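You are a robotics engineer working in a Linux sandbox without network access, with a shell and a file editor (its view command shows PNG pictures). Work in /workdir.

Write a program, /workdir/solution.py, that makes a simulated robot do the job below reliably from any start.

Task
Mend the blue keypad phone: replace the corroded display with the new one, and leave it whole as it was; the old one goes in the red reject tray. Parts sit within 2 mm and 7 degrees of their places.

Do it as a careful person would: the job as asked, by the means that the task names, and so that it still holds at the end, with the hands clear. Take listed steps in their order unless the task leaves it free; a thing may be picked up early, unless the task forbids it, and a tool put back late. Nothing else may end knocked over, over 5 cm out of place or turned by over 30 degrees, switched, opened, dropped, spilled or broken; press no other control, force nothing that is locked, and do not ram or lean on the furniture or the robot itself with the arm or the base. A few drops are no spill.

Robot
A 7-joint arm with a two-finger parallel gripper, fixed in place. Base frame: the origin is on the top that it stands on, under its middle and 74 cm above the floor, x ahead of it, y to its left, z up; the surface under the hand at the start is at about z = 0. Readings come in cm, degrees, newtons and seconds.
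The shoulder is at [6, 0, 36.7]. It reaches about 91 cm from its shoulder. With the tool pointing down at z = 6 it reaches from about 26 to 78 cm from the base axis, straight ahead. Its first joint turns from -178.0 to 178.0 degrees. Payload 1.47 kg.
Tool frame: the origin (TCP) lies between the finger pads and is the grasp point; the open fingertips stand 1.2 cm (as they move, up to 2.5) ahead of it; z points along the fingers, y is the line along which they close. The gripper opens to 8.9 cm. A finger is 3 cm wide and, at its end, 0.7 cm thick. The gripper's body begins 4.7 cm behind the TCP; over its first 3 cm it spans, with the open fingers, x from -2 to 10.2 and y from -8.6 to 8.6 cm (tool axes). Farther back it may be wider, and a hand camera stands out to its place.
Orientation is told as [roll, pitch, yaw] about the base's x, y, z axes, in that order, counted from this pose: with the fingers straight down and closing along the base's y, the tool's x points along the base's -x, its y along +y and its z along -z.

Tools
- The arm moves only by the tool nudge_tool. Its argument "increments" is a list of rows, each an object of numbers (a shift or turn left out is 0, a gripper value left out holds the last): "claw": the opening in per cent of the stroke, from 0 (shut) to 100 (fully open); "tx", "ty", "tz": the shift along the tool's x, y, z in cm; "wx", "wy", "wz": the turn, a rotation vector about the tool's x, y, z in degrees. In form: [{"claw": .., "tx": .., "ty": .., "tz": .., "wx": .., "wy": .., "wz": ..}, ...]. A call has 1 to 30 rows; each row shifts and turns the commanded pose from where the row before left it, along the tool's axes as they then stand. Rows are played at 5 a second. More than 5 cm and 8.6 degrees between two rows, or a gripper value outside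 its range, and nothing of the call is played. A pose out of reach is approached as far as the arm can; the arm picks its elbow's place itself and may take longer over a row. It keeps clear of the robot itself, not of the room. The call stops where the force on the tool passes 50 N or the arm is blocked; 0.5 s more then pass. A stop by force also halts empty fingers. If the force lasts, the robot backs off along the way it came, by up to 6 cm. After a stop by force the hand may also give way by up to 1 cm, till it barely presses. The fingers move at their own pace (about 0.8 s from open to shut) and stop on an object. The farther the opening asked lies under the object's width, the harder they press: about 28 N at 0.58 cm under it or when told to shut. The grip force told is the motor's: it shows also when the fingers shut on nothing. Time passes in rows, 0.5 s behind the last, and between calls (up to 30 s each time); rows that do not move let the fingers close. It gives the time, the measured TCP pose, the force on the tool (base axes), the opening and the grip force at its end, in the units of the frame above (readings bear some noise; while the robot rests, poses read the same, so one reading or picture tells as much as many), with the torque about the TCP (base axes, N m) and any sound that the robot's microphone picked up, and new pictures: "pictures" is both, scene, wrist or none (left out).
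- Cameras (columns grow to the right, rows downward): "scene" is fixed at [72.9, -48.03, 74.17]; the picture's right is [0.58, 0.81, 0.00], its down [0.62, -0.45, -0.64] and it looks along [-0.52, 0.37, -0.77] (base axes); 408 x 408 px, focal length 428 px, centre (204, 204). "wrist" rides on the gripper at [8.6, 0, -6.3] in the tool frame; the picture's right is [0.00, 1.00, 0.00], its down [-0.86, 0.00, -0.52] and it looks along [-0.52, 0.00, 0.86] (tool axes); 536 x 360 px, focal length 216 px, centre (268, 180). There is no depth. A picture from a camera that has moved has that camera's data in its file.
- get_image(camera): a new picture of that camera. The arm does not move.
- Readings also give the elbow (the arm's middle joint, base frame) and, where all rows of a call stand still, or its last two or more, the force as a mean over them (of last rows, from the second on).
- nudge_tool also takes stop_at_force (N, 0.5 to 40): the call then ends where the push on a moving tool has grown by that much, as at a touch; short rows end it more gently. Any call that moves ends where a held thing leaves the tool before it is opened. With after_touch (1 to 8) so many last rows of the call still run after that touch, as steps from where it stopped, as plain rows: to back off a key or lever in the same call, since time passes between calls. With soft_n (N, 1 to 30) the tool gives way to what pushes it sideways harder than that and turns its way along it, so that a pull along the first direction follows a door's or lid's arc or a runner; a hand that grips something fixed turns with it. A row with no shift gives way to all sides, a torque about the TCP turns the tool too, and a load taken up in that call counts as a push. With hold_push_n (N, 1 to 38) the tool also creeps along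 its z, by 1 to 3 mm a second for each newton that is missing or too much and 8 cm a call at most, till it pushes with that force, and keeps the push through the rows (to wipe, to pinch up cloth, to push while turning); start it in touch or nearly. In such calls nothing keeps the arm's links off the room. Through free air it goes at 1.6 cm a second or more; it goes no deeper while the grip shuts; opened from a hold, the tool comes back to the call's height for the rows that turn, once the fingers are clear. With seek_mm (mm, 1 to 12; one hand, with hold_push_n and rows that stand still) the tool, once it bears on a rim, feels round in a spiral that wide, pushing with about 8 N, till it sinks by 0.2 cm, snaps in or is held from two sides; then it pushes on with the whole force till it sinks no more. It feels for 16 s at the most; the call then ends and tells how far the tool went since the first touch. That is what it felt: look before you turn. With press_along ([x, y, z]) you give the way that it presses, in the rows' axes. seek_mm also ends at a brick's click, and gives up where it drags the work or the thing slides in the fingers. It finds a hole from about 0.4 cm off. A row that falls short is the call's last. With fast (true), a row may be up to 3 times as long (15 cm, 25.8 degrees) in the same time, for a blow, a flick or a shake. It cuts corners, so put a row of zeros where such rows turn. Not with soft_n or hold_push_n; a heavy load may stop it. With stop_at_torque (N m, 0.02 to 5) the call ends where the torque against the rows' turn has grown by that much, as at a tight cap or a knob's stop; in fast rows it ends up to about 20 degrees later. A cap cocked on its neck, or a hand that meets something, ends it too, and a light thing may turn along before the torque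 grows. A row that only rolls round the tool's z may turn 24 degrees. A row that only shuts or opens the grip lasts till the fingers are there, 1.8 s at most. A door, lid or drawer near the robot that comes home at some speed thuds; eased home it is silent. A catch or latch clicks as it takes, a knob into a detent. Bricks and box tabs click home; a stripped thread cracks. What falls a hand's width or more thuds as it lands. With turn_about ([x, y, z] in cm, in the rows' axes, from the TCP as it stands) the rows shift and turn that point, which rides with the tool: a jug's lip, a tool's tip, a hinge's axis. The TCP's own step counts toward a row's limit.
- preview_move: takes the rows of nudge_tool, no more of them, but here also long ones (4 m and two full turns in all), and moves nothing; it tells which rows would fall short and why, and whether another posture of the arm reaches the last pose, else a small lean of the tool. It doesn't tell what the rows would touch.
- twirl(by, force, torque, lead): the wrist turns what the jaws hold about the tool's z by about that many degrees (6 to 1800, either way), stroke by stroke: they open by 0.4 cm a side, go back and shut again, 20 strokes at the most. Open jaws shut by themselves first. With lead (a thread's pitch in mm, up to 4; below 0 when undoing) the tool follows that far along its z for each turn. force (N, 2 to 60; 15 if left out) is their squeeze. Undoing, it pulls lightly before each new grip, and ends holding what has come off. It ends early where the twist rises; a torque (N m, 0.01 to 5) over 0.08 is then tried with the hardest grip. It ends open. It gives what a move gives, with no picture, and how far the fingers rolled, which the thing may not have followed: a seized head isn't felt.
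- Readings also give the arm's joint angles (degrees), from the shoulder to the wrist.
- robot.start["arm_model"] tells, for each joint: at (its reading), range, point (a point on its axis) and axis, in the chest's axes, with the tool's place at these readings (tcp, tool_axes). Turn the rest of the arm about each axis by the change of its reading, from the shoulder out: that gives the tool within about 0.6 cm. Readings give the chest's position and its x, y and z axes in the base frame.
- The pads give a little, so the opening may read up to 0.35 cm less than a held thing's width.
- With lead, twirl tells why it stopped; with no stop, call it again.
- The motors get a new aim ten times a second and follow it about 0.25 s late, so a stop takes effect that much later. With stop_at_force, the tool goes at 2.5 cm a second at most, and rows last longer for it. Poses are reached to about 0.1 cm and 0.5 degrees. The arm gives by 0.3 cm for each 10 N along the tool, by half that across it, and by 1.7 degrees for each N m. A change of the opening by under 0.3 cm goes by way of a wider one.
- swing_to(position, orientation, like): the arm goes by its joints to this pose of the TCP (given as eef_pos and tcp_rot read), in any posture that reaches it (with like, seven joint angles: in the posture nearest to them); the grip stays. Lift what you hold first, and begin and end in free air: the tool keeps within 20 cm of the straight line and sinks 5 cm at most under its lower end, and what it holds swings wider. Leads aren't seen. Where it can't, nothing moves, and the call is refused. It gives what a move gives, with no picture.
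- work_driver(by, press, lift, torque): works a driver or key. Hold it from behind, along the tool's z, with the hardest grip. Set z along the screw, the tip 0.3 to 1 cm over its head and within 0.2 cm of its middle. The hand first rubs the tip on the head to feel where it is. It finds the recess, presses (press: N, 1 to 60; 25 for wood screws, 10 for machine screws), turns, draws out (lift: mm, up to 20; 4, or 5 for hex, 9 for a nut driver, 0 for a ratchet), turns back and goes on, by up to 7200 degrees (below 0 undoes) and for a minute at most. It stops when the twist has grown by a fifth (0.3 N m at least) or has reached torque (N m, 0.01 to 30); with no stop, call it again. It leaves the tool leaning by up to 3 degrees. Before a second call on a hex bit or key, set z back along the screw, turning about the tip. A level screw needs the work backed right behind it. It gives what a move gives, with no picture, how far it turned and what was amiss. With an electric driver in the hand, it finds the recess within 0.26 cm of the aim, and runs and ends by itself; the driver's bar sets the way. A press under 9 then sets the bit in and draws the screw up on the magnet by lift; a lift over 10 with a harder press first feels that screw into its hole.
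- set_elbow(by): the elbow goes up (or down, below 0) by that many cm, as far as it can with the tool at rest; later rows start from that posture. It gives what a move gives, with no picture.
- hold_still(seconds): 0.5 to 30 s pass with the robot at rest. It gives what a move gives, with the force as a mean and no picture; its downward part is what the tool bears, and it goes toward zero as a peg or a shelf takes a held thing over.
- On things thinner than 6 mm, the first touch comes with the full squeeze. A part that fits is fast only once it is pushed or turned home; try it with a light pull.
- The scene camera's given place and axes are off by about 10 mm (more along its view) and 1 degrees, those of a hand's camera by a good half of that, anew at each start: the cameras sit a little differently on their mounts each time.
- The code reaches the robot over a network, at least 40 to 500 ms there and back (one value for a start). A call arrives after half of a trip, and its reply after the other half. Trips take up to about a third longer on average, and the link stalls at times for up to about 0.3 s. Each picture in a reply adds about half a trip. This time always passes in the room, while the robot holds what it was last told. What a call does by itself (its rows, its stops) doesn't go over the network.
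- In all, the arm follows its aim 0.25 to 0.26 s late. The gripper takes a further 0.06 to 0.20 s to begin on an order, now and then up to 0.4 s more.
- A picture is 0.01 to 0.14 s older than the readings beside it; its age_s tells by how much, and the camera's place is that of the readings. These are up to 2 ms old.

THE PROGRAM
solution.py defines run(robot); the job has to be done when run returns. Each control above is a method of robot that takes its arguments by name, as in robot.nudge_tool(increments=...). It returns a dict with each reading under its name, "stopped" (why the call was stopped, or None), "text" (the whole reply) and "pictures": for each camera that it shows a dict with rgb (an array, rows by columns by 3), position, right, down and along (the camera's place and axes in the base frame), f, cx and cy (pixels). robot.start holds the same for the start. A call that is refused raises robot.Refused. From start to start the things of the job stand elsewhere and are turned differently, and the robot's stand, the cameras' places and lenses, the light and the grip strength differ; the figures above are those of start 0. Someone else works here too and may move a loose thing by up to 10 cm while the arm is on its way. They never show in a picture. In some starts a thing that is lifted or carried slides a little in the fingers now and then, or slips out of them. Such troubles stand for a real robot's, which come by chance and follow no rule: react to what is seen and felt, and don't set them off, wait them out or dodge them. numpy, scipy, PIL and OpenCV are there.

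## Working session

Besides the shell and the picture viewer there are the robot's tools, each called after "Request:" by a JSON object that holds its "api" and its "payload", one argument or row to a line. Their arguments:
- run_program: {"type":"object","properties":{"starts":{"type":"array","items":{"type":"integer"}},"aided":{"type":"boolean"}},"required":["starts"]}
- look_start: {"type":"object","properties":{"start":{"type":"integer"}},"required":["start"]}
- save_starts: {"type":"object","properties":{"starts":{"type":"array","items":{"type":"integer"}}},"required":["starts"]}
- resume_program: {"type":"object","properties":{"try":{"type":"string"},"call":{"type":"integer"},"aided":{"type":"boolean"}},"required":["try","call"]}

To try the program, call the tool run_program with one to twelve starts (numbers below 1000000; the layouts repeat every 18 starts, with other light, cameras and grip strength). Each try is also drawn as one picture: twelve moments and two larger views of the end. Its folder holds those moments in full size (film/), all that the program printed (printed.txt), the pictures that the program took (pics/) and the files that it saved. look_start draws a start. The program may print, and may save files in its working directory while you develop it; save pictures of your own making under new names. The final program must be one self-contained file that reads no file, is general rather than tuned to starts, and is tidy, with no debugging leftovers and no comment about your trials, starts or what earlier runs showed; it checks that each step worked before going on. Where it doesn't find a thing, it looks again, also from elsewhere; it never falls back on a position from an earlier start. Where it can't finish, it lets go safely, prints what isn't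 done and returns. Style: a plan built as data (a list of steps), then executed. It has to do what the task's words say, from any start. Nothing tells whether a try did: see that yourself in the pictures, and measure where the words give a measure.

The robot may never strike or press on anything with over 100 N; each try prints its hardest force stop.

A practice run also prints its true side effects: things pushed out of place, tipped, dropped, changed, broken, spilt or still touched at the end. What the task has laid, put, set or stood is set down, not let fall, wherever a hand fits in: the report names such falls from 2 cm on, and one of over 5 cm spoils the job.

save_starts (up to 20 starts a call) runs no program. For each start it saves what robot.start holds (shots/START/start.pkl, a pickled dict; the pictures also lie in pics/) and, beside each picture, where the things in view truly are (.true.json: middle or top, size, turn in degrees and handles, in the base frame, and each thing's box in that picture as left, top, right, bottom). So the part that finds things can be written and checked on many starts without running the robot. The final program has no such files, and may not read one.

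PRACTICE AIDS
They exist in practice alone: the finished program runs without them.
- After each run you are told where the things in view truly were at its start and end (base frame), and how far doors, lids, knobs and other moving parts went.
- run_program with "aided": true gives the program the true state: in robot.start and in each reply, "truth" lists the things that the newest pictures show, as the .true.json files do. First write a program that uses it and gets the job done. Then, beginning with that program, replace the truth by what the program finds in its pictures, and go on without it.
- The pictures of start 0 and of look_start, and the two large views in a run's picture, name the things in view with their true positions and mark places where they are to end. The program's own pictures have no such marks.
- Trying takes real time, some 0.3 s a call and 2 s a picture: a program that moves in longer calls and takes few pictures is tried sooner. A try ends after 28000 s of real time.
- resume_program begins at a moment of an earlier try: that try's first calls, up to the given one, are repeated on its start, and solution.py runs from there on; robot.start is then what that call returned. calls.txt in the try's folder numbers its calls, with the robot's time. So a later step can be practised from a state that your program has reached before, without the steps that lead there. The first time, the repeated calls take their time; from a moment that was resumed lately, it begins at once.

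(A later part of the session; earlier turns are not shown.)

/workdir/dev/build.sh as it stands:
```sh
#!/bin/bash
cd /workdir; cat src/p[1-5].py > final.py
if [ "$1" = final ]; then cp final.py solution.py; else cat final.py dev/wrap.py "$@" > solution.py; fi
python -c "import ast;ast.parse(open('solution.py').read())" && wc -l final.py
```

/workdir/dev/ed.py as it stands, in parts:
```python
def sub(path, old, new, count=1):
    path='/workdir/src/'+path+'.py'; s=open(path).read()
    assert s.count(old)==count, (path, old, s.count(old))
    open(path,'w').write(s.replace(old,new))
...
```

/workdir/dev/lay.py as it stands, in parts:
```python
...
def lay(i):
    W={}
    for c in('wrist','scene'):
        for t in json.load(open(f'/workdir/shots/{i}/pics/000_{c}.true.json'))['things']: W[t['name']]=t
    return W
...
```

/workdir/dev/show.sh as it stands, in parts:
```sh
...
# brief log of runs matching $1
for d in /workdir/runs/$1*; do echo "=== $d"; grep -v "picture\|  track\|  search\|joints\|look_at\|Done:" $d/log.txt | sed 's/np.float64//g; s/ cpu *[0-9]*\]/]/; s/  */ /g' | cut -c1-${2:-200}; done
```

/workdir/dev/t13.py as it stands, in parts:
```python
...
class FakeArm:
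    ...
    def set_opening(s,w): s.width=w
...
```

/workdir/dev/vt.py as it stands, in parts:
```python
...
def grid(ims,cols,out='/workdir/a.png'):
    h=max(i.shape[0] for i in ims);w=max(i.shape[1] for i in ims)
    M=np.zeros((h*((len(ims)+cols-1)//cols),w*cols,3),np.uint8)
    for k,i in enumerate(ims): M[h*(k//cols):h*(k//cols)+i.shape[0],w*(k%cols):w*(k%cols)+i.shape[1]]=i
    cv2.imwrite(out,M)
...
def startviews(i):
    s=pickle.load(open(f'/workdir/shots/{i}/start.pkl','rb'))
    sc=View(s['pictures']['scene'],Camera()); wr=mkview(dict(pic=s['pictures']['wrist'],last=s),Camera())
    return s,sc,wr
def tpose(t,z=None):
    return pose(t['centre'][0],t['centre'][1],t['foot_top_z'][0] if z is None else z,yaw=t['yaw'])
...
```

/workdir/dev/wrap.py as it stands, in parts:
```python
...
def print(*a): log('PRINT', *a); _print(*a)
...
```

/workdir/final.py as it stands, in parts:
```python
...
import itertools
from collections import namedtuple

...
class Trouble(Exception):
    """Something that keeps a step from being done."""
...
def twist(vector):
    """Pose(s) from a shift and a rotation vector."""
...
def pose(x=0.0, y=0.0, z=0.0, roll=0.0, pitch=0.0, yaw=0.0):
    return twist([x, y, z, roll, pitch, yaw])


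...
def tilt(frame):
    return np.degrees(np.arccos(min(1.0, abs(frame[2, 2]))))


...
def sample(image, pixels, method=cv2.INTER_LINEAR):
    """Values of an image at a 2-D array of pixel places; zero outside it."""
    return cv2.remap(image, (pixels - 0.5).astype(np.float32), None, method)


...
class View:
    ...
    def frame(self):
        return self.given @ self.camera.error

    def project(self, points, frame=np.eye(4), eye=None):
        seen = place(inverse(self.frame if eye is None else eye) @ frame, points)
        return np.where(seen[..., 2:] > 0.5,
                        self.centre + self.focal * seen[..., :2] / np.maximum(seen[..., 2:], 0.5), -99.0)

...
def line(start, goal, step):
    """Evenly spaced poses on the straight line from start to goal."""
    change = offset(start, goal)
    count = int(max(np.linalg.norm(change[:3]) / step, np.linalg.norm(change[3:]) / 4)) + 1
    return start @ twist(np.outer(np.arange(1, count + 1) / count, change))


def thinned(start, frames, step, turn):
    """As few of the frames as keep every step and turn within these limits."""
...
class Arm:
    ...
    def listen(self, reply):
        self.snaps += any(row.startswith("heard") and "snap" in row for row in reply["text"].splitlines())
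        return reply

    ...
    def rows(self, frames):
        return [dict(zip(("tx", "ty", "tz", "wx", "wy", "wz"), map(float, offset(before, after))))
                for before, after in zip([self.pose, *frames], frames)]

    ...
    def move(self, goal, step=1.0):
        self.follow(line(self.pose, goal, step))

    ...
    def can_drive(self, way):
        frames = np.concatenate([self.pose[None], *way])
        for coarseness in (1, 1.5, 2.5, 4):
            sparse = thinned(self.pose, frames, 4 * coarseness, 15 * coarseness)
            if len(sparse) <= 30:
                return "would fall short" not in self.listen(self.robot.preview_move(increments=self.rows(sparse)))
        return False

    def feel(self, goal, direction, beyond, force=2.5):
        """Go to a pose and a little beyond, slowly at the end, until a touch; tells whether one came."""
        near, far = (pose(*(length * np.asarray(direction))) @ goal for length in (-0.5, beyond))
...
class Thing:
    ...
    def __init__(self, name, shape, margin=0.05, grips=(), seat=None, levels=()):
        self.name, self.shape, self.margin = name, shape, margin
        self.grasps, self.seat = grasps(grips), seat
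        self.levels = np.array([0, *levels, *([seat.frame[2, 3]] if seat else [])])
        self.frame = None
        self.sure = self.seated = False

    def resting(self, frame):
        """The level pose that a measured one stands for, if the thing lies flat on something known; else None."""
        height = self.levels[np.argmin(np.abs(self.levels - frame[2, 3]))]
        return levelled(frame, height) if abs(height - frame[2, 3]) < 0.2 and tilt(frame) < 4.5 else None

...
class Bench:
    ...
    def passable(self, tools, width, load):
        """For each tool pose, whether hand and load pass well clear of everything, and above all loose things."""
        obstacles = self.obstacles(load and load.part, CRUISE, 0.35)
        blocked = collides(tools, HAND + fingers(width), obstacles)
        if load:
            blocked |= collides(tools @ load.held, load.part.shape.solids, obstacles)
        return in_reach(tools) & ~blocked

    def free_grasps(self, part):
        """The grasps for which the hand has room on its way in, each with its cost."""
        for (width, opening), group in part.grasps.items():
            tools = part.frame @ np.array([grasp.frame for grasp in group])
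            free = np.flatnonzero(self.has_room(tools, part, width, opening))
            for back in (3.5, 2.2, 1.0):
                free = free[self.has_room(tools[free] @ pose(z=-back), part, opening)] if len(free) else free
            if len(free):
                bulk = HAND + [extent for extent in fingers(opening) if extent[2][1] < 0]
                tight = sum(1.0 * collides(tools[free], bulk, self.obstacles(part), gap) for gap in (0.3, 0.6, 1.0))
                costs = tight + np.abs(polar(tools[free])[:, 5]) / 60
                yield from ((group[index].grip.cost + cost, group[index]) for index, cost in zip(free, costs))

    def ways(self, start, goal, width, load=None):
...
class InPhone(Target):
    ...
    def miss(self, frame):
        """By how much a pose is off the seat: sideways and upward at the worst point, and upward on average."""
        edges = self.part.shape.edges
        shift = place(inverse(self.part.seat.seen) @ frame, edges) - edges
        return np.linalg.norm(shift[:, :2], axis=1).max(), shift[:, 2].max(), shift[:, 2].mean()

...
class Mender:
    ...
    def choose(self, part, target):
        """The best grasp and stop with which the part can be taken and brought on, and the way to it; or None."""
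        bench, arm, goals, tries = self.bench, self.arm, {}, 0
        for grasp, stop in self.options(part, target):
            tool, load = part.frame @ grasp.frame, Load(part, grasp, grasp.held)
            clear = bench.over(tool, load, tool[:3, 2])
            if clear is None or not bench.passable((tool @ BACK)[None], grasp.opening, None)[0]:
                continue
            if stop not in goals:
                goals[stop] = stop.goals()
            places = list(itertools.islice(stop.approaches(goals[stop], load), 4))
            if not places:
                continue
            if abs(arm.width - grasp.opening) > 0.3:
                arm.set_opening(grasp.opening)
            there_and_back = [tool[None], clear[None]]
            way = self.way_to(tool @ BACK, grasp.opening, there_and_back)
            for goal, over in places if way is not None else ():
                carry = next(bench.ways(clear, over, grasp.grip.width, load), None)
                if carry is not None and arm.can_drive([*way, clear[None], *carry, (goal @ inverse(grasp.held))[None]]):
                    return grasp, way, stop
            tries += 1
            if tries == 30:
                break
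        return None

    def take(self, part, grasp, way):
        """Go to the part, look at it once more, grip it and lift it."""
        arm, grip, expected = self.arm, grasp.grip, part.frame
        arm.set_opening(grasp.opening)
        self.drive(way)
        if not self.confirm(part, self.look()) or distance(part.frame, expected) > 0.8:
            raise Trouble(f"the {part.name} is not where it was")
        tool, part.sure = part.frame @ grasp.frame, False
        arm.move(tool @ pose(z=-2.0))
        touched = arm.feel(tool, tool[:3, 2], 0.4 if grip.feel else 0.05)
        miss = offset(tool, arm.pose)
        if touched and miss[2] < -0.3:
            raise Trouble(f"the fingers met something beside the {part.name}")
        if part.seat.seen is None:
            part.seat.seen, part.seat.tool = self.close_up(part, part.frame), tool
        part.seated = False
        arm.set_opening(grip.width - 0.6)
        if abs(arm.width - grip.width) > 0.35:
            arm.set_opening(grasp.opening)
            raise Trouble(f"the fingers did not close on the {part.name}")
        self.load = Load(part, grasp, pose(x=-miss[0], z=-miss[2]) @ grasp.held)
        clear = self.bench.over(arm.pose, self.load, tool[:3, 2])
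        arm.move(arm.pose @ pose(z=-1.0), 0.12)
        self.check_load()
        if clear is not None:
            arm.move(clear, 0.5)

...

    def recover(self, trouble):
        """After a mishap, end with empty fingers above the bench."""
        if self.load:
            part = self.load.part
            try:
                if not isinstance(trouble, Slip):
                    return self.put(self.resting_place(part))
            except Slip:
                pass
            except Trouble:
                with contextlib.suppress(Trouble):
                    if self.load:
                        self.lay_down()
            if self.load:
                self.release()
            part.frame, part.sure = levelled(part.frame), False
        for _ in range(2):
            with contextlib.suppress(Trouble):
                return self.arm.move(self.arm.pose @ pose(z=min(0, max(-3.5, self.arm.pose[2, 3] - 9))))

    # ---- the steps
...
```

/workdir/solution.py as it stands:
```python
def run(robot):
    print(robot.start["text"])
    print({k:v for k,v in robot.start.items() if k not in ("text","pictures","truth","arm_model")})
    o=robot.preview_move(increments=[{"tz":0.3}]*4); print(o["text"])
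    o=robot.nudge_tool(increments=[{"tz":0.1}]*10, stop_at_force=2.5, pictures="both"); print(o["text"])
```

```bash
cd /workdir/dev; cat ed.py; cp -r ../src src_v3; cat > /tmp/e.py <<'E'
from ed import *
sub('p3', '''        frames = np.concatenate([self.pose[None], *way])
        for coarseness in (1, 1.5, 2.5, 4):
            sparse = thinned(self.pose, frames, 4 * coarseness, 15 * coarseness)
            if len(sparse) <= 30:
                return "would fall short" not in self.listen(self.robot.preview_move(increments=self.rows(sparse)))
        return False
''', '''        for coarseness in (1, 1.5, 2.5, 4):
            frames = [self.pose]
            for leg in way:
                frames += thinned(frames[-1], leg, 4 * coarseness, 15 * coarseness)
            if len(frames) <= 30:
                return "would fall short" not in self.listen(self.robot.preview_move(increments=self.rows(frames)))
        return False
''')
sub('p4', "abs(height - frame[2, 3]) < 0.2 and tilt(frame) < 4.5", "abs(height - frame[2, 3]) < 0.25 and tilt(frame) < 12")
sub('p4', '''        self.sure = self.seated = False

    def resting''', '''        self.sure = self.seated = False
        self.failures = Counter()

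    def resting''')
sub('p1', "from collections import namedtuple", "from collections import Counter, namedtuple")
sub('p4', '''                yield from ((group[index].grip.cost + cost, group[index]) for index, cost in zip(free, costs))
''', '''                for cost, grasp in zip(costs, (group[index] for index in free)):
                    yield cost + grasp.grip.cost + 2 * part.failures[grasp.grip._replace(cost=0)], grasp
''')
sub('p5', '''        if touched and miss[2] < -0.3:
            raise Trouble(f"the fingers met something beside the {part.name}")
''', '''        if miss[2] < (-0.3 if touched else min(-0.3, 1.3 * grip.tip)):
            part.failures[grip._replace(cost=0)] += 1
            raise Trouble(f"the fingers did not get down beside the {part.name}")
''')
sub('p5', '''            arm.set_opening(grasp.opening)
            raise Trouble(f"the fingers did not close on the {part.name}")
''', '''            arm.set_opening(grasp.opening)
            part.failures[grip._replace(cost=0)] += 1
            raise Trouble(f"the fingers did not close on the {part.name}")
''')
sub('p5', '''        for _ in range(2):
            with contextlib.suppress(Trouble):
                return self.arm.move(self.arm.pose @ pose(z=min(0, max(-3.5, self.arm.pose[2, 3] - 9))))
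''', '''        for _ in range(2):
            with contextlib.suppress(Trouble):
                return self.back_off()
''')
sub('p5', '''    def recover(self, trouble):''', '''    def back_off(self):
        """Draw the empty hand back along its axis until it is clear of everything."""
        tools = self.arm.pose @ twist(np.outer(np.arange(0, 4.1, 0.5), [0, 0, -1, 0, 0, 0]))
        self.arm.move(tools[np.argmax([*self.bench.passable(tools[:-1], self.arm.width, None), True])], 0.7)

    def recover(self, trouble):''')
E
PYTHONPATH=. python /tmp/e.py; cat t13.py; cd ..; dev/build.sh
```

```text
def sub(path, old, new, count=1):
    path='/workdir/src/'+path+'.py'; s=open(path).read()
    assert s.count(old)==count, (path, old, s.count(old))
    open(path,'w').write(s.replace(old,new))
def between(path, a, b, new):
    path='/workdir/src/'+path+'.py'; s=open(path).read(); assert s.count(a)==1,(a,s.count(a)); i=s.index(a); j=s.index(b,i) if b else len(s)
    open(path,'w').write(s[:i]+new+s[j:])
from t9 import *
class FakeArm:
    def __init__(s,p): s.pose=p; s.width=8.9; s.n=0
    def set_opening(s,w): s.width=w
    def can_drive(s,way): s.n+=1; return True
def PF(b,F):
    G=inverse(b.phone.frame)@F; return '(%.1f %.1f %.1f y%.0f t%.0f)'%(*G[:3,3],heading(G),tilt(G))
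for i in map(int,sys.argv[1:]):
    b,W=mkbench(i)
    if b.tray.frame is None: b.tray.frame=b.phone.frame@pose(-21,0,0,yaw=20)
    b.new_display.frame[2,3]=STAND_TOP
    c=place(inverse(b.phone.frame),b.cells.reshape(-1,3)); b.table=((c[:,1]>-20.5)&(c[:,1]<15)&(abs(c[:,0])<35)).reshape(b.table.shape)
    for e in PEDESTAL[:1]: b.table&=~((b.cells[...,0]>e[0][0]-2)&(b.cells[...,0]<e[0][1]+2)&(b.cells[...,1]>e[1][0]-2)&(b.cells[...,1]<e[1][1]+2))
    m=Mender.__new__(Mender); m.bench=b; m.load=None; m.arm=FakeArm(from_polar(np.array([polar(b.phone.frame@DOWN)[0],31,20,0,0,0])))
    print('== layout',i)
    for st in PLAN[3:-1]:
        part=getattr(b,st.arguments[0]); target=st.arguments[1](b,part)
        for k in range(3):
            t0=time.time(); ch=m.choose(part,target)
            if not ch: print('  NONE',part.name); break
            g,way,stop=ch; tool=part.frame@g.frame; was=part.frame
            if part.seat.tool is None: part.seat.tool=tool
            m.load=load=Load(part,g,g.held); part.seated=False; m.arm.pose=b.over(tool,load,tool[:3,2]); part.frame=m.arm.pose@g.held
            for goal,over in itertools.islice(stop.approaches(stop.goals(),load),6):
                w=m.way_to(over,g.grip.width)
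                if w is not None: break
            else: print('  NO CARRY')
            top=max((np.concatenate(w)@g.held)[:,2,3])
            if part is b.new_display or top>4.6: print('  %-17s %-9s tip %.2f x %.1f e%d lean %d skew %d op %.1f psi %.0f ->'%(part.name,type(stop).__name__,g.grip.tip,g.grip.x,g.grip.endwise,g.grip.lean,g.grip.skew,g.opening,polar(tool)[5]),PF(b,goal),'r %.0f psi %.0f'%tuple(polar(over)[[1,5]]),'legs',len(way),len(w),'top %.1f'%top,'%.1fs'%(time.time()-t0))
            part.frame=levelled(goal,part.levels[np.argmin(abs(part.levels-goal[2,3]+.5*(tilt(goal)>1)))]); m.load=None; m.arm.pose=goal@inverse(g.held)@BACK
            if stop is target: part.seated=stop.exact; break
1509 final.py
```

Request:
{"api": "run_program", "payload": {
  "starts": [2,9,6,1,8,0,11,16],
  "aided": true
}}

```text
start 2: the program ran to its end; ended at 624 s after 493 calls; force stops 0; side effects: none; picture: runs/035_start2/film.png
truly, at the start (base frame, cm): new display middle [-7.5, -15.8, 1.6], turned 146.0 degrees; phone fascia middle [10.6, -24.7, 2.2], turned 135.0 degrees; grey inner housing middle [10.6, -24.7, 2.7], turned 135.0 degrees; blue battery cover middle [10.6, -24.7, 3.7], turned 135.0 degrees; tray top [23.9, -41.2, 0.4], turned 167.0 degrees; leaflet middle [-3.8, -41.8, 13.3], turned 135.0 degrees; red reject tray middle [23.9, -41.2, 1.0], turned 167.0 degrees; small parts board middle [-7.5, -15.8, 0.7], turned 146.0 degrees
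truly, at the end (base frame, cm): phone fascia middle [10.6, -24.7, 2.2], turned 135.0 degrees; grey inner housing middle [10.6, -24.7, 2.7], turned 135.0 degrees; blue battery cover middle [10.6, -24.8, 3.7], turned 135.0 degrees; corroded display middle [23.8, -41.0, 0.7], turned 137.0 degrees; tray top [23.9, -41.2, 0.4], turned 167.0 degrees; leaflet middle [-3.8, -41.8, 13.3], turned 135.0 degrees; red reject tray middle [23.9, -41.2, 1.0], turned 167.0 degrees; small parts board middle [-7.5, -15.8, 0.7], turned 146.0 degrees
Done: find the phone.
Done: measure the phone and the room around it.
Done: find the new display and the reject tray.
Done: take off the battery cover.
Done: take out the inner housing with the battery.
Done: lift out the circuit board.
Done: put the corroded display in the reject tray.
Trying again: the new display is not where it was.
Trying again: the hand did not get where it was sent.
Trying again: the new display is not where it was.
Trying again: the new display has slid too far in the fingers.
Trying again: the part slipped out of the fingers.
Trying again: the new display does not go into its seat.
Done: seat the new display.
Done: put the circuit board back on its pins.
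Done: snap the inner housing back.
Done: snap the battery cover back.
Done: move the hand clear.

start 9: the program ran to its end; ended at 49 s after 23 calls; force stops 1, the hardest at 53 N; side effects: none; picture: runs/035_start9/film.png
truly, at the start (base frame, cm): new display middle [24.3, -4.7, 1.6], turned -125.0 degrees; phone fascia middle [24.7, 17.7, 2.2], turned -135.0 degrees; grey inner housing middle [24.7, 17.7, 2.7], turned -135.0 degrees; blue battery cover middle [24.7, 17.7, 3.7], turned -135.0 degrees; tray top [34.0, 34.5, 0.4], turned -135.0 degrees; red reject tray middle [34.0, 34.5, 1.0], turned -135.0 degrees
truly, at the end (base frame, cm): new display middle [24.3, -4.7, 1.6], turned -125.0 degrees; grey inner housing middle [24.7, 17.7, 2.7], turned -135.0 degrees; blue battery cover middle [24.7, 17.7, 3.7], turned -135.0 degrees; tray top [34.0, 34.5, 0.4], turned -135.0 degrees; small parts board middle [24.3, -4.7, 0.7], turned -125.0 degrees; leaflet middle [48.8, 11.6, 13.3], turned -134.0 degrees
Done: find the phone.
Done: measure the phone and the room around it.
Stopped: the hand did not get where it was sent.
Not done: find the new display and the reject tray; take off the battery cover; take out the inner housing with the battery; lift out the circuit board; put the corroded display in the reject tray; seat the new display; put the circuit board back on its pins; snap the inner housing back; snap the battery cover back; move the hand clear.

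start 6: the program ran to its end; ended at 362 s after 225 calls; force stops 0; side effects: none; picture: runs/035_start6/film.png
truly, at the start (base frame, cm): new display middle [20.7, -2.5, 1.6], turned -123.0 degrees; phone fascia middle [24.7, 10.6, 2.2], turned -135.0 degrees; grey inner housing middle [24.7, 10.6, 2.7], turned -135.0 degrees; blue battery cover middle [24.7, 10.6, 3.7], turned -135.0 degrees; tray top [37.9, 19.9, 0.4], turned -143.0 degrees; red reject tray middle [37.9, 19.9, 1.0], turned -143.0 degrees; leaflet middle [40.6, -5.2, 13.3], turned -135.0 degrees; small parts board middle [20.7, -2.5, 0.7], turned -123.0 degrees
truly, at the end (base frame, cm): phone fascia middle [24.7, 10.6, 2.2], turned -135.0 degrees; grey inner housing middle [24.7, 10.6, 2.7], turned -135.0 degrees; blue battery cover middle [24.8, 10.6, 3.7], turned -135.0 degrees; corroded display middle [38.0, 19.8, 0.7], turned -143.0 degrees; tray top [38.0, 19.9, 0.4], turned -143.0 degrees; red reject tray middle [38.0, 19.9, 1.0], turned -143.0 degrees; leaflet middle [40.6, -5.2, 13.3], turned -135.0 degrees; small parts board middle [20.7, -2.5, 0.7], turned -123.0 degrees
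Done: find the phone.
Done: measure the phone and the room around it.
Done: find the new display and the reject tray.
Done: take off the battery cover.
Done: take out the inner housing with the battery.
Done: lift out the circuit board.
Done: put the corroded display in the reject tray.
Done: seat the new display.
Done: put the circuit board back on its pins.
Done: snap the inner housing back.
Done: snap the battery cover back.
Done: move the hand clear.

start 1: the program ran to its end; ended at 387 s after 255 calls; force stops 0; side effects: none; picture: runs/035_start1/film.png
truly, at the start (base frame, cm): new display middle [6.0, -16.9, 1.6], turned 163.0 degrees; grey inner housing middle [17.7, -24.7, 2.7], turned 135.0 degrees; blue battery cover middle [17.7, -24.7, 3.7], turned 135.0 degrees; tray top [33.6, -44.7, 0.4], turned 114.0 degrees
truly, at the end (base frame, cm): phone fascia middle [17.7, -24.7, 2.2], turned 135.0 degrees; grey inner housing middle [17.7, -24.8, 2.8], turned 135.0 degrees; blue battery cover middle [17.7, -24.8, 3.8], turned 135.0 degrees; corroded display middle [33.6, -44.5, 0.7], turned 113.0 degrees; tray top [33.6, -44.7, 0.4], turned 114.0 degrees; small parts board middle [6.0, -16.9, 0.7], turned 163.0 degrees; leaflet middle [1.9, -40.6, 13.3], turned 135.0 degrees; red reject tray middle [33.6, -44.7, 1.0], turned 114.0 degrees
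Done: find the phone.
Done: measure the phone and the room around it.
Done: find the new display and the reject tray.
Done: take off the battery cover.
Done: take out the inner housing with the battery.
Done: lift out the circuit board.
Trying again: the fingers did not close on the corroded display.
Done: put the corroded display in the reject tray.
Done: seat the new display.
Done: put the circuit board back on its pins.
Done: snap the inner housing back.
Done: snap the battery cover back.
Done: move the hand clear.

start 8: the program ran to its end; ended at 738 s after 464 calls; force stops 0; side effects: none; picture: runs/035_start8/film.png
truly, at the start (base frame, cm): new display middle [6.2, -16.9, 1.6], turned 99.0 degrees; phone fascia middle [17.7, -24.7, 2.2], turned 135.0 degrees; grey inner housing middle [17.7, -24.7, 2.7], turned 135.0 degrees; blue battery cover middle [17.7, -24.7, 3.7], turned 135.0 degrees; tray top [28.2, -39.6, 0.4], turned 120.0 degrees; leaflet middle [3.2, -41.7, 13.3], turned 134.0 degrees; red reject tray middle [28.2, -39.6, 1.0], turned 120.0 degrees; small parts board middle [6.2, -16.9, 0.7], turned 99.0 degrees
truly, at the end (base frame, cm): phone fascia middle [17.7, -24.7, 2.2], turned 135.0 degrees; grey inner housing middle [17.7, -24.7, 2.7], turned 135.0 degrees; blue battery cover middle [17.7, -24.7, 3.7], turned 135.0 degrees; corroded display middle [28.2, -39.6, 0.7], turned 150.0 degrees; tray top [28.2, -39.6, 0.4], turned 120.0 degrees; small parts board middle [6.2, -16.9, 0.7], turned 99.0 degrees; leaflet middle [3.2, -41.7, 13.3], turned 134.0 degrees; red reject tray middle [28.2, -39.6, 1.0], turned 120.0 degrees
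Done: find the phone.
Done: measure the phone and the room around it.
Done: find the new display and the reject tray.
Done: take off the battery cover.
Done: take out the inner housing with the battery.
Done: lift out the circuit board.
Done: put the corroded display in the reject tray.
Trying again: the hand did not get where it was sent.
Trying again: the new display has slid too far in the fingers.
Trying again: the new display does not go into its seat.
Trying again: the new display has slid too far in the fingers.
Done: seat the new display.
Done: put the circuit board back on its pins.
Done: snap the inner housing back.
Done: snap the battery cover back.
Done: move the hand clear.

start 0: the program ran to its end; ended at 358 s after 251 calls; force stops 0; side effects: none; picture: runs/035_start0/film.png
truly, at the start (base frame, cm): new display middle [54.2, -9.5, 1.6], turned 17.0 degrees; phone fascia middle [35.0, -10.0, 2.2], turned 0.0 degrees; grey inner housing middle [35.0, -10.0, 2.7], turned 0.0 degrees; blue battery cover middle [35.0, -10.0, 3.7], turned 0.0 degrees; tray top [16.5, -15.5, 0.4], turned -7.0 degrees; red reject tray middle [16.5, -15.5, 1.0], turned -7.0 degrees; small parts board middle [54.2, -9.5, 0.7], turned 17.0 degrees; leaflet middle [36.0, 11.2, 13.3], turned 0.0 degrees
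truly, at the end (base frame, cm): phone fascia middle [35.0, -10.0, 2.2], turned 0.0 degrees; grey inner housing middle [35.0, -10.0, 2.7], turned 0.0 degrees; blue battery cover middle [35.0, -10.0, 3.7], turned 0.0 degrees; corroded display middle [16.3, -15.5, 0.7], turned -8.0 degrees; tray top [16.4, -15.5, 0.4], turned -7.0 degrees; leaflet middle [36.0, 11.2, 13.3], turned 0.0 degrees; small parts board middle [54.2, -9.5, 0.7], turned 17.0 degrees; red reject tray middle [16.4, -15.5, 1.0], turned -7.0 degrees
Done: find the phone.
Done: measure the phone and the room around it.
Done: find the new display and the reject tray.
Done: take off the battery cover.
Done: take out the inner housing with the battery.
Done: lift out the circuit board.
Trying again: the part slipped out of the fingers.
Done: put the corroded display in the reject tray.
Done: seat the new display.
Done: put the circuit board back on its pins.
Trying again: the part slipped out of the fingers.
Done: snap the inner housing back.
Done: snap the battery cover back.
Done: move the hand clear.

start 11: the program ran to its end; ended at 448 s after 339 calls; force stops 0; side effects: none; picture: runs/035_start11/film.png
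truly, at the start (base frame, cm): new display middle [12.7, -55.8, 1.6], turned -54.0 degrees; phone fascia middle [10.0, -35.0, 2.2], turned -90.0 degrees; grey inner housing middle [10.0, -35.0, 2.7], turned -90.0 degrees; blue battery cover middle [10.0, -35.0, 3.7], turned -90.0 degrees; tray top [12.3, -18.6, 0.4], turned -115.0 degrees; red reject tray middle [12.3, -18.6, 1.0], turned -115.0 degrees; small parts board middle [12.7, -55.8, 0.7], turned -54.0 degrees; leaflet middle [32.2, -36.1, 13.3], turned -90.0 degrees
truly, at the end (base frame, cm): phone fascia middle [10.0, -35.0, 2.2], turned -90.0 degrees; grey inner housing middle [10.0, -35.0, 2.7], turned -90.0 degrees; blue battery cover middle [10.0, -35.0, 3.7], turned -90.0 degrees; corroded display middle [12.4, -18.4, 0.7], turned -85.0 degrees; tray top [12.3, -18.6, 0.4], turned -115.0 degrees; leaflet middle [32.2, -36.1, 13.3], turned -90.0 degrees; red reject tray middle [12.3, -18.6, 1.0], turned -115.0 degrees; small parts board middle [12.7, -55.8, 0.7], turned -54.0 degrees
Done: find the phone.
Done: measure the phone and the room around it.
Done: find the new display and the reject tray.
Trying again: the part slipped out of the fingers.
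Done: take off the battery cover.
Done: take out the inner housing with the battery.
Done: lift out the circuit board.
Done: put the corroded display in the reject tray.
Trying again: the part slipped out of the fingers.
Trying again: the new display does not go into its seat.
Done: seat the new display.
Done: put the circuit board back on its pins.
Done: snap the inner housing back.
Done: snap the battery cover back.
Done: move the hand clear.

start 16: the program ran to its end; ended at 303 s after 211 calls; force stops 0; side effects: none; picture: runs/035_start16/film.png
truly, at the start (base frame, cm): new display middle [56.5, 7.8, 1.6], turned -32.0 degrees; phone fascia middle [35.0, 10.0, 2.2], turned 0.0 degrees; grey inner housing middle [35.0, 10.0, 2.7], turned 0.0 degrees; blue battery cover middle [35.0, 10.0, 3.7], turned 0.0 degrees; tray top [16.5, 14.2, 0.4], turned 15.0 degrees; leaflet middle [35.0, 32.4, 13.3], turned 0.0 degrees; small parts board middle [56.5, 7.8, 0.7], turned -32.0 degrees; red reject tray middle [16.5, 14.2, 1.0], turned 15.0 degrees
truly, at the end (base frame, cm): phone fascia middle [35.0, 10.0, 2.2], turned 0.0 degrees; grey inner housing middle [35.0, 10.0, 2.7], turned 0.0 degrees; blue battery cover middle [35.0, 10.0, 3.7], turned 0.0 degrees; corroded display middle [16.4, 14.2, 0.7], turned 16.0 degrees; tray top [16.5, 14.2, 0.4], turned 15.0 degrees; leaflet middle [35.0, 32.4, 13.3], turned 0.0 degrees; red reject tray middle [16.5, 14.2, 1.0], turned 15.0 degrees; small parts board middle [56.5, 7.8, 0.7], turned -32.0 degrees
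Done: find the phone.
Done: measure the phone and the room around it.
Done: find the new display and the reject tray.
Done: take off the battery cover.
Done: take out the inner housing with the battery.
Done: lift out the circuit board.
Done: put the corroded display in the reject tray.
Done: seat the new display.
Done: put the circuit board back on its pins.
Done: snap the inner housing back.
Done: snap the battery cover back.
Done: move the hand clear.
```

```bash
cd /workdir; sed 's/np.float64//g' runs/035_start9/log.txt | cut -c1-250 | tail -32
```

```text
[    0 c  0 cpu   4]     search phone fascia 0.80 (24.90 18.24 -0.11 yaw -134.1 tilt 1.1) 0.79 (24.84 18.44 0.01 yaw 45.7 tilt 0.3) 
[    0 c  0 cpu   6]     search phone fascia 0.19 (16.13 13.49 0.03 yaw 169.8 tilt 0.3) 0.11 (17.64 13.20 -0.08 yaw 20.5 tilt 0.2) 
[   12 c  1 cpu   6]       joints [ 31. -32.  12. 147.   7.  65.  -6.]
[   12 c  3 cpu   6]       picture wrist 
[   12 c  3 cpu   7]     search phone fascia 0.96 (24.83 17.65 -0.06 yaw 45.6 tilt 0.1) 0.96 (24.84 17.65 -0.02 yaw -134.4 tilt 0.1) 0.44 (54.44 24.56 0.05 yaw -154.9 tilt 0.1) 0.39 (55.93 20.65 0.00 yaw -19.5 tilt 0.6) TRUE (24.70 17.70 1.60 yaw -13
[   12 c  3 cpu  10]     search leaflet 0.85 (12.54 -11.37 0.03 yaw -178.6 tilt 0.6) 0.46 (-20.59 -29.99 0.04 yaw -123.8 tilt 0.7) 0.40 (16.17 -20.04 -0.09 yaw 38.1 tilt 0.2) 0.22 (-27.87 -33.77 -0.03 yaw -162.9 tilt 0.2) TRUE (12.46 -21.34 0.00 yaw 
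[   12 c  3 cpu  10] PRINT Done: find the phone.
[   18 c  4 cpu  10]       joints [ 30. -17.  14. 160.   7.  37.  -5.]
[   18 c  5 cpu  10]       picture wrist 
[   22 c  6 cpu  10]       joints [ 38.  -4.   0. 168.  -0.  16. -90.]
[   22 c  7 cpu  10]       picture wrist 
[   26 c  8 cpu  10]       joints [ 36.   2.   6. 167.  -1.  11.   1.]
[   26 c  9 cpu  10]       picture wrist 
[   29 c 10 cpu  10]       joints [ 36.  -4.  13. 168.   4.  16.  87.]
[   29 c 11 cpu  10]       picture wrist 
[   29 c 11 cpu  13]     calibrate 5 [-0.08  0.11 -0.7  -0.21 -0.09  0.44] phone [24.78 17.74  0.  ] 44.87395427928673 q [(1.03), (0.98), (0.9), (0.85), (0.92)] dir [(0.825), (0.953)] [ 0.1  -0.24  4.94]
[   29 c 11 cpu  15]     track leaflet 5 q 0.68 (-12.58 11.70 0.14 yaw 0.7 tilt 0.5) from (-12.65 11.33 0.00 yaw 2.1 tilt 0.0) TRUE (-12.69 21.30 0.00 yaw 1.1 tilt 0)
[   29 c 11 cpu  15] PRINT Done: measure the phone and the room around it.
[   29 c 12 cpu  15]       picture scene 
[   29 c 12 cpu  16]     search new display 0.10 (-9.08 -4.17 2.07 yaw 179.0 tilt 0.5) 0.09 (-13.17 -3.37 0.01 yaw -1.3 tilt 0.2) TRUE (16.17 15.57 1.30 yaw 10.1 tilt 0)
[   29 c 12 cpu  16]     search new display  TRUE (16.17 15.57 1.30 yaw 10.1 tilt 0)
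[   39 c 13 cpu  16]       joints [ 46. -31.  -7. 172.  -6.  39.  14.]
[   40 c 15 cpu  16]       picture wrist 
[   40 c 15 cpu  16]   look_at (0.00 0.00 0.00 yaw 135.1 tilt 0.0) 18 ('(1.36 1.43 18.14 yaw 165.0 tilt 0.2)', 'psi -10')
[   40 c 15 cpu  18]     search new display 0.73 (17.90 16.47 -0.29 yaw 13.1 tilt 5.4) 0.70 (17.83 16.30 -0.22 yaw 1.3 tilt 4.1) 0.69 (14.96 15.17 2.61 yaw 12.8 tilt 9.3) TRUE (16.17 15.57 1.30 yaw 10.1 tilt 0)
[   48 c 16 cpu  20]       EVENT stopped in row 20: the force on the tool passed its limit at 53 N (the readings are from after the stop); the commanded pose is now the measured one []
[   48 c 16 cpu  20] PRINT Stopped: the hand did not get where it was sent.
[   48 c 16 cpu  20] PRINT Not done: find the new display and the reject tray; take off the battery cover; take out the inner housing with the battery; lift out the circuit board; put the corroded display in the reject tray; seat the new display; put
[   49 c 17 cpu  20] END
```

View /workdir/runs/035_start9/film.png

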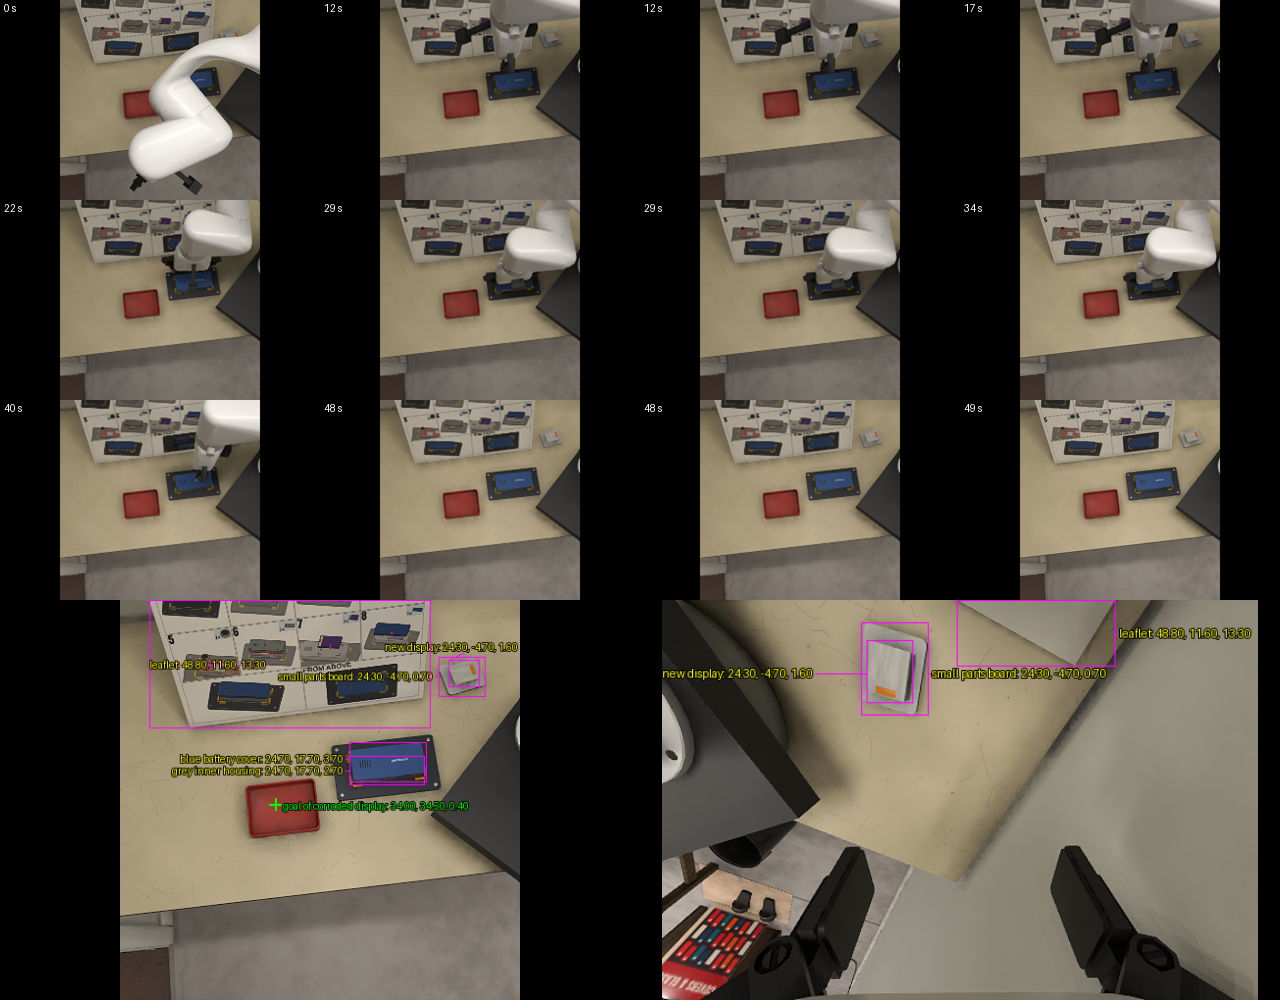

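```bash
cd /workdir; ls runs/035_start9 runs/035_start9/film | head -60; cat runs/035_start9/calls.txt | tail -6; cat dev/t9.py | head -30; cat dev/lay.py
```

```text
runs/035_start9:
003.pkl
005.pkl
007.pkl
009.pkl
011.pkl
012.pkl
015.pkl
calls.txt
film
film.png
log.txt
pics
printed.txt
solution.py

runs/035_start9/film:
00_0s.png
01_12s.png
02_12s.png
03_17s.png
04_22s.png
05_29s.png
06_29s.png
07_34s.png
08_40s.png
09_48s.png
10_48s.png
11_49s.png
18 38.7 s nudge_tool
19 39.7 s nudge_tool
20 39.8 s get_image
21 43.8 s preview_move
22 48.3 s nudge_tool
23 49.1 s nudge_tool
from vt import *
LEAF={}
def mkbench(i):
    W=lay(i); b=Bench(); c=W['blue battery cover']
    b.phone.frame=tpose(c,0)
    for p in (b.cover,b.housing,b.board,b.old_display): p.frame=b.phone.frame@p.seat.frame; p.sure=p.seated=True
    b.new_display.frame=tpose(W['new display']); b.stand.frame=levelled(b.new_display.frame)
    if 'red reject tray' in W: b.tray.frame=tpose(W['red reject tray'])
    if 'leaflet' in W: b.leaflet.frame=tpose(W['leaflet'],0)@pose(y=-9.65)
    else:
        s,sc,wr=startviews(i); sc.learn_table(b.phone.frame); wr.learn_table(b.phone.frame)
        f=max(search(LEAFLET,sc,[0],LEVEL,4)+search(LEAFLET,wr,[0],LEVEL,4),key=lambda r:r[1]); print('leaf',f[1],offset(b.phone.frame,f[0]))
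        b.leaflet.frame=levelled(f[0])
    return b,W
if __name__=='__main__':
  for i in range(18):
    b,W=mkbench(i); part=b.new_display
    for p in (b.cover,b.housing,b.board,b.old_display): p.frame=None
    ok=[]
    for endwise,side,lean,x,skew in itertools.product((0,1),(0,180),range(-45,46,5),(0,-.8,.8,-1.5,1.5),(0,-8,8)):
        width=(3.8,4.4)[endwise]; tip=-.45 if lean else .15
        anchor=1.5*lean/45; height=tip+(1.5-abs(anchor))*np.sin(np.radians(abs(lean)))
        tool=part.frame@pose(yaw=90*endwise)@pose(x,0,height,yaw=side+skew)@pose(pitch=lean)@DOWN@pose(x=-anchor,z=-fingertip(width))
        w=width+.5+.4*bool(skew)
        if not b.has_room(tool[None],part,w)[0]: continue
        ap=np.array([tool,tool@pose(z=-1.75),tool@BACK,raised(tool,1.2),raised(tool,2.0)])
        if not b.has_room(ap,part,w).all(): continue
        m=[g for g in (0,.3,.6,1,1.5,2) if not collides(ap,HAND+fingers(w),boxes(np.eye(4),PEDESTAL),g).any()][-1]
        ok.append((abs(lean)/15+abs(x)+abs(skew)/4+endwise,endwise,lean,x,skew,round(polar(tool)[5]),m,bool(b.passable(ap[2:3],w,None)[0])))
    ok.sort(); print(i,len(ok),'m>=1:',sum(o[6]>=1 for o in ok),[o[1:] for o in ok[:3]],'|',[o[1:] for o in ok if o[6]>=1][:3])
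import json,numpy as np,glob
def lay(i):
    W={}
    for c in('wrist','scene'):
        for t in json.load(open(f'/workdir/shots/{i}/pics/000_{c}.true.json'))['things']: W[t['name']]=t
    return W
if __name__=='__main__':
  for i in range(18):
    W=lay(i); t=W.get('blue battery cover'); o=np.array(t['centre'][:2]); a=np.radians(t['yaw']); R=np.array([[np.cos(a),np.sin(a)],[-np.sin(a),np.cos(a)]])
    s=f"{i:2d} phone {o} yaw {t['yaw']:6.1f} J1 {np.round(R@([6,0]-o),0)} |"
    for n in('new display','red reject tray'):
        if n in W:
            u=W[n]; s+=f" {n[:3]} base {u['centre'][:2]} r={np.hypot(u['centre'][0]-6,u['centre'][1]):.1f} rel {np.round(R@(u['centre'][:2]-o),1)} {(u['yaw']-t['yaw']+180)%360-180:.0f} |"
    print(s)
```

```bash
cd /workdir; cat > solution.py <<'E'
from PIL import Image
def run(robot):
    print(robot.start["text"])
    for c in ("wrist","scene"):
        p=robot.get_image(camera=c)["pictures"][c]; print(c, p["position"])
E
cd dev; cat > t15.py <<'E'
from vt import *
# rectified table-plane views around the phone for several starts
ims=[]
for i in map(int,sys.argv[1:]):
    s,sc,wr=startviews(i); W=lay(i); P=tpose(W['blue battery cover'],0)
    xs=np.arange(-70,70,.33); ys=np.arange(60,-40,-.33)
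    G=np.dstack([*np.meshgrid(xs,ys),np.zeros((len(ys),len(xs)))]).reshape(-1,3)
    px=sc.project(G,P).reshape(len(ys),len(xs),2); im=np.clip(sample(sc.rgb,px),0,255).astype(np.uint8)[...,::-1].copy()
    for y in (20,30,40): cv2.line(im,(0,int((60-y)/.33)),(len(xs),int((60-y)/.33)),(0,255,0),1)
    cv2.putText(im,str(i),(5,15),0,.5,(0,0,255)); ims.append(im)
grid(ims,4)
E
python t15.py 0 1 2 3 4 5 6 7 8 9 10 11 12 13 14 15
```

```text
(no output)
```

Request:
{"api": "resume_program", "payload": {
  "try": "035_start9",
  "call": 22,
  "aided": true
}}

```text
start 9: the program ran to its end; ended at 48 s after 2 calls; force stops 1, the hardest at 50 N; side effects: none; picture: runs/036_start9/film.png
truly, at the start (base frame, cm): new display middle [24.3, -4.7, 1.6], turned -125.0 degrees; phone fascia middle [24.7, 17.7, 2.2], turned -135.0 degrees; grey inner housing middle [24.7, 17.7, 2.7], turned -135.0 degrees; blue battery cover middle [24.7, 17.7, 3.7], turned -135.0 degrees; tray top [34.0, 34.5, 0.4], turned -135.0 degrees; red reject tray middle [34.0, 34.5, 1.0], turned -135.0 degrees
truly, at the end (base frame, cm): new display middle [24.3, -4.7, 1.6], turned -125.0 degrees; grey inner housing middle [24.7, 17.7, 2.7], turned -135.0 degrees; blue battery cover middle [24.7, 17.7, 3.7], turned -135.0 degrees; tray top [34.0, 34.5, 0.4], turned -135.0 degrees; small parts board middle [24.3, -4.7, 0.7], turned -125.0 degrees; leaflet middle [48.8, 11.6, 13.3], turned -134.0 degrees
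t: 48.1
eef_pos: [29.6, -15.01, 19.91]
tcp_rot: [-3.7, 0.7, -110.1]
contact_force: [-2.9, 1.8, 1.5]
wrist_torque: [-0.16, -0.29, 0.06]
width: 8.87
finger_force: 0.1
joint angles: [19.8, -36.5, -55.6, 159.2, -37.1, 54.0, -73.7]
elbow: [-6.8, -8.91, 62.23]
joints allow a turn about the tool's z of: [280.0, -120.0]
chest position: [-0.01, -0.01, 36.69]
chest axes: [[1.0, 0.0, 0.0], [0.0, 1.0, 0.0], [0.0, 0.0, 1.0]]
stops so far: 1, the hardest at 50 N
stopped in row 20: the force on the tool passed its limit at 50 N (the readings are from after the stop); the commanded pose is now the measured one
wrist [32.93 -7.07 26.32]
scene [15.2  45.52 92.76]
```

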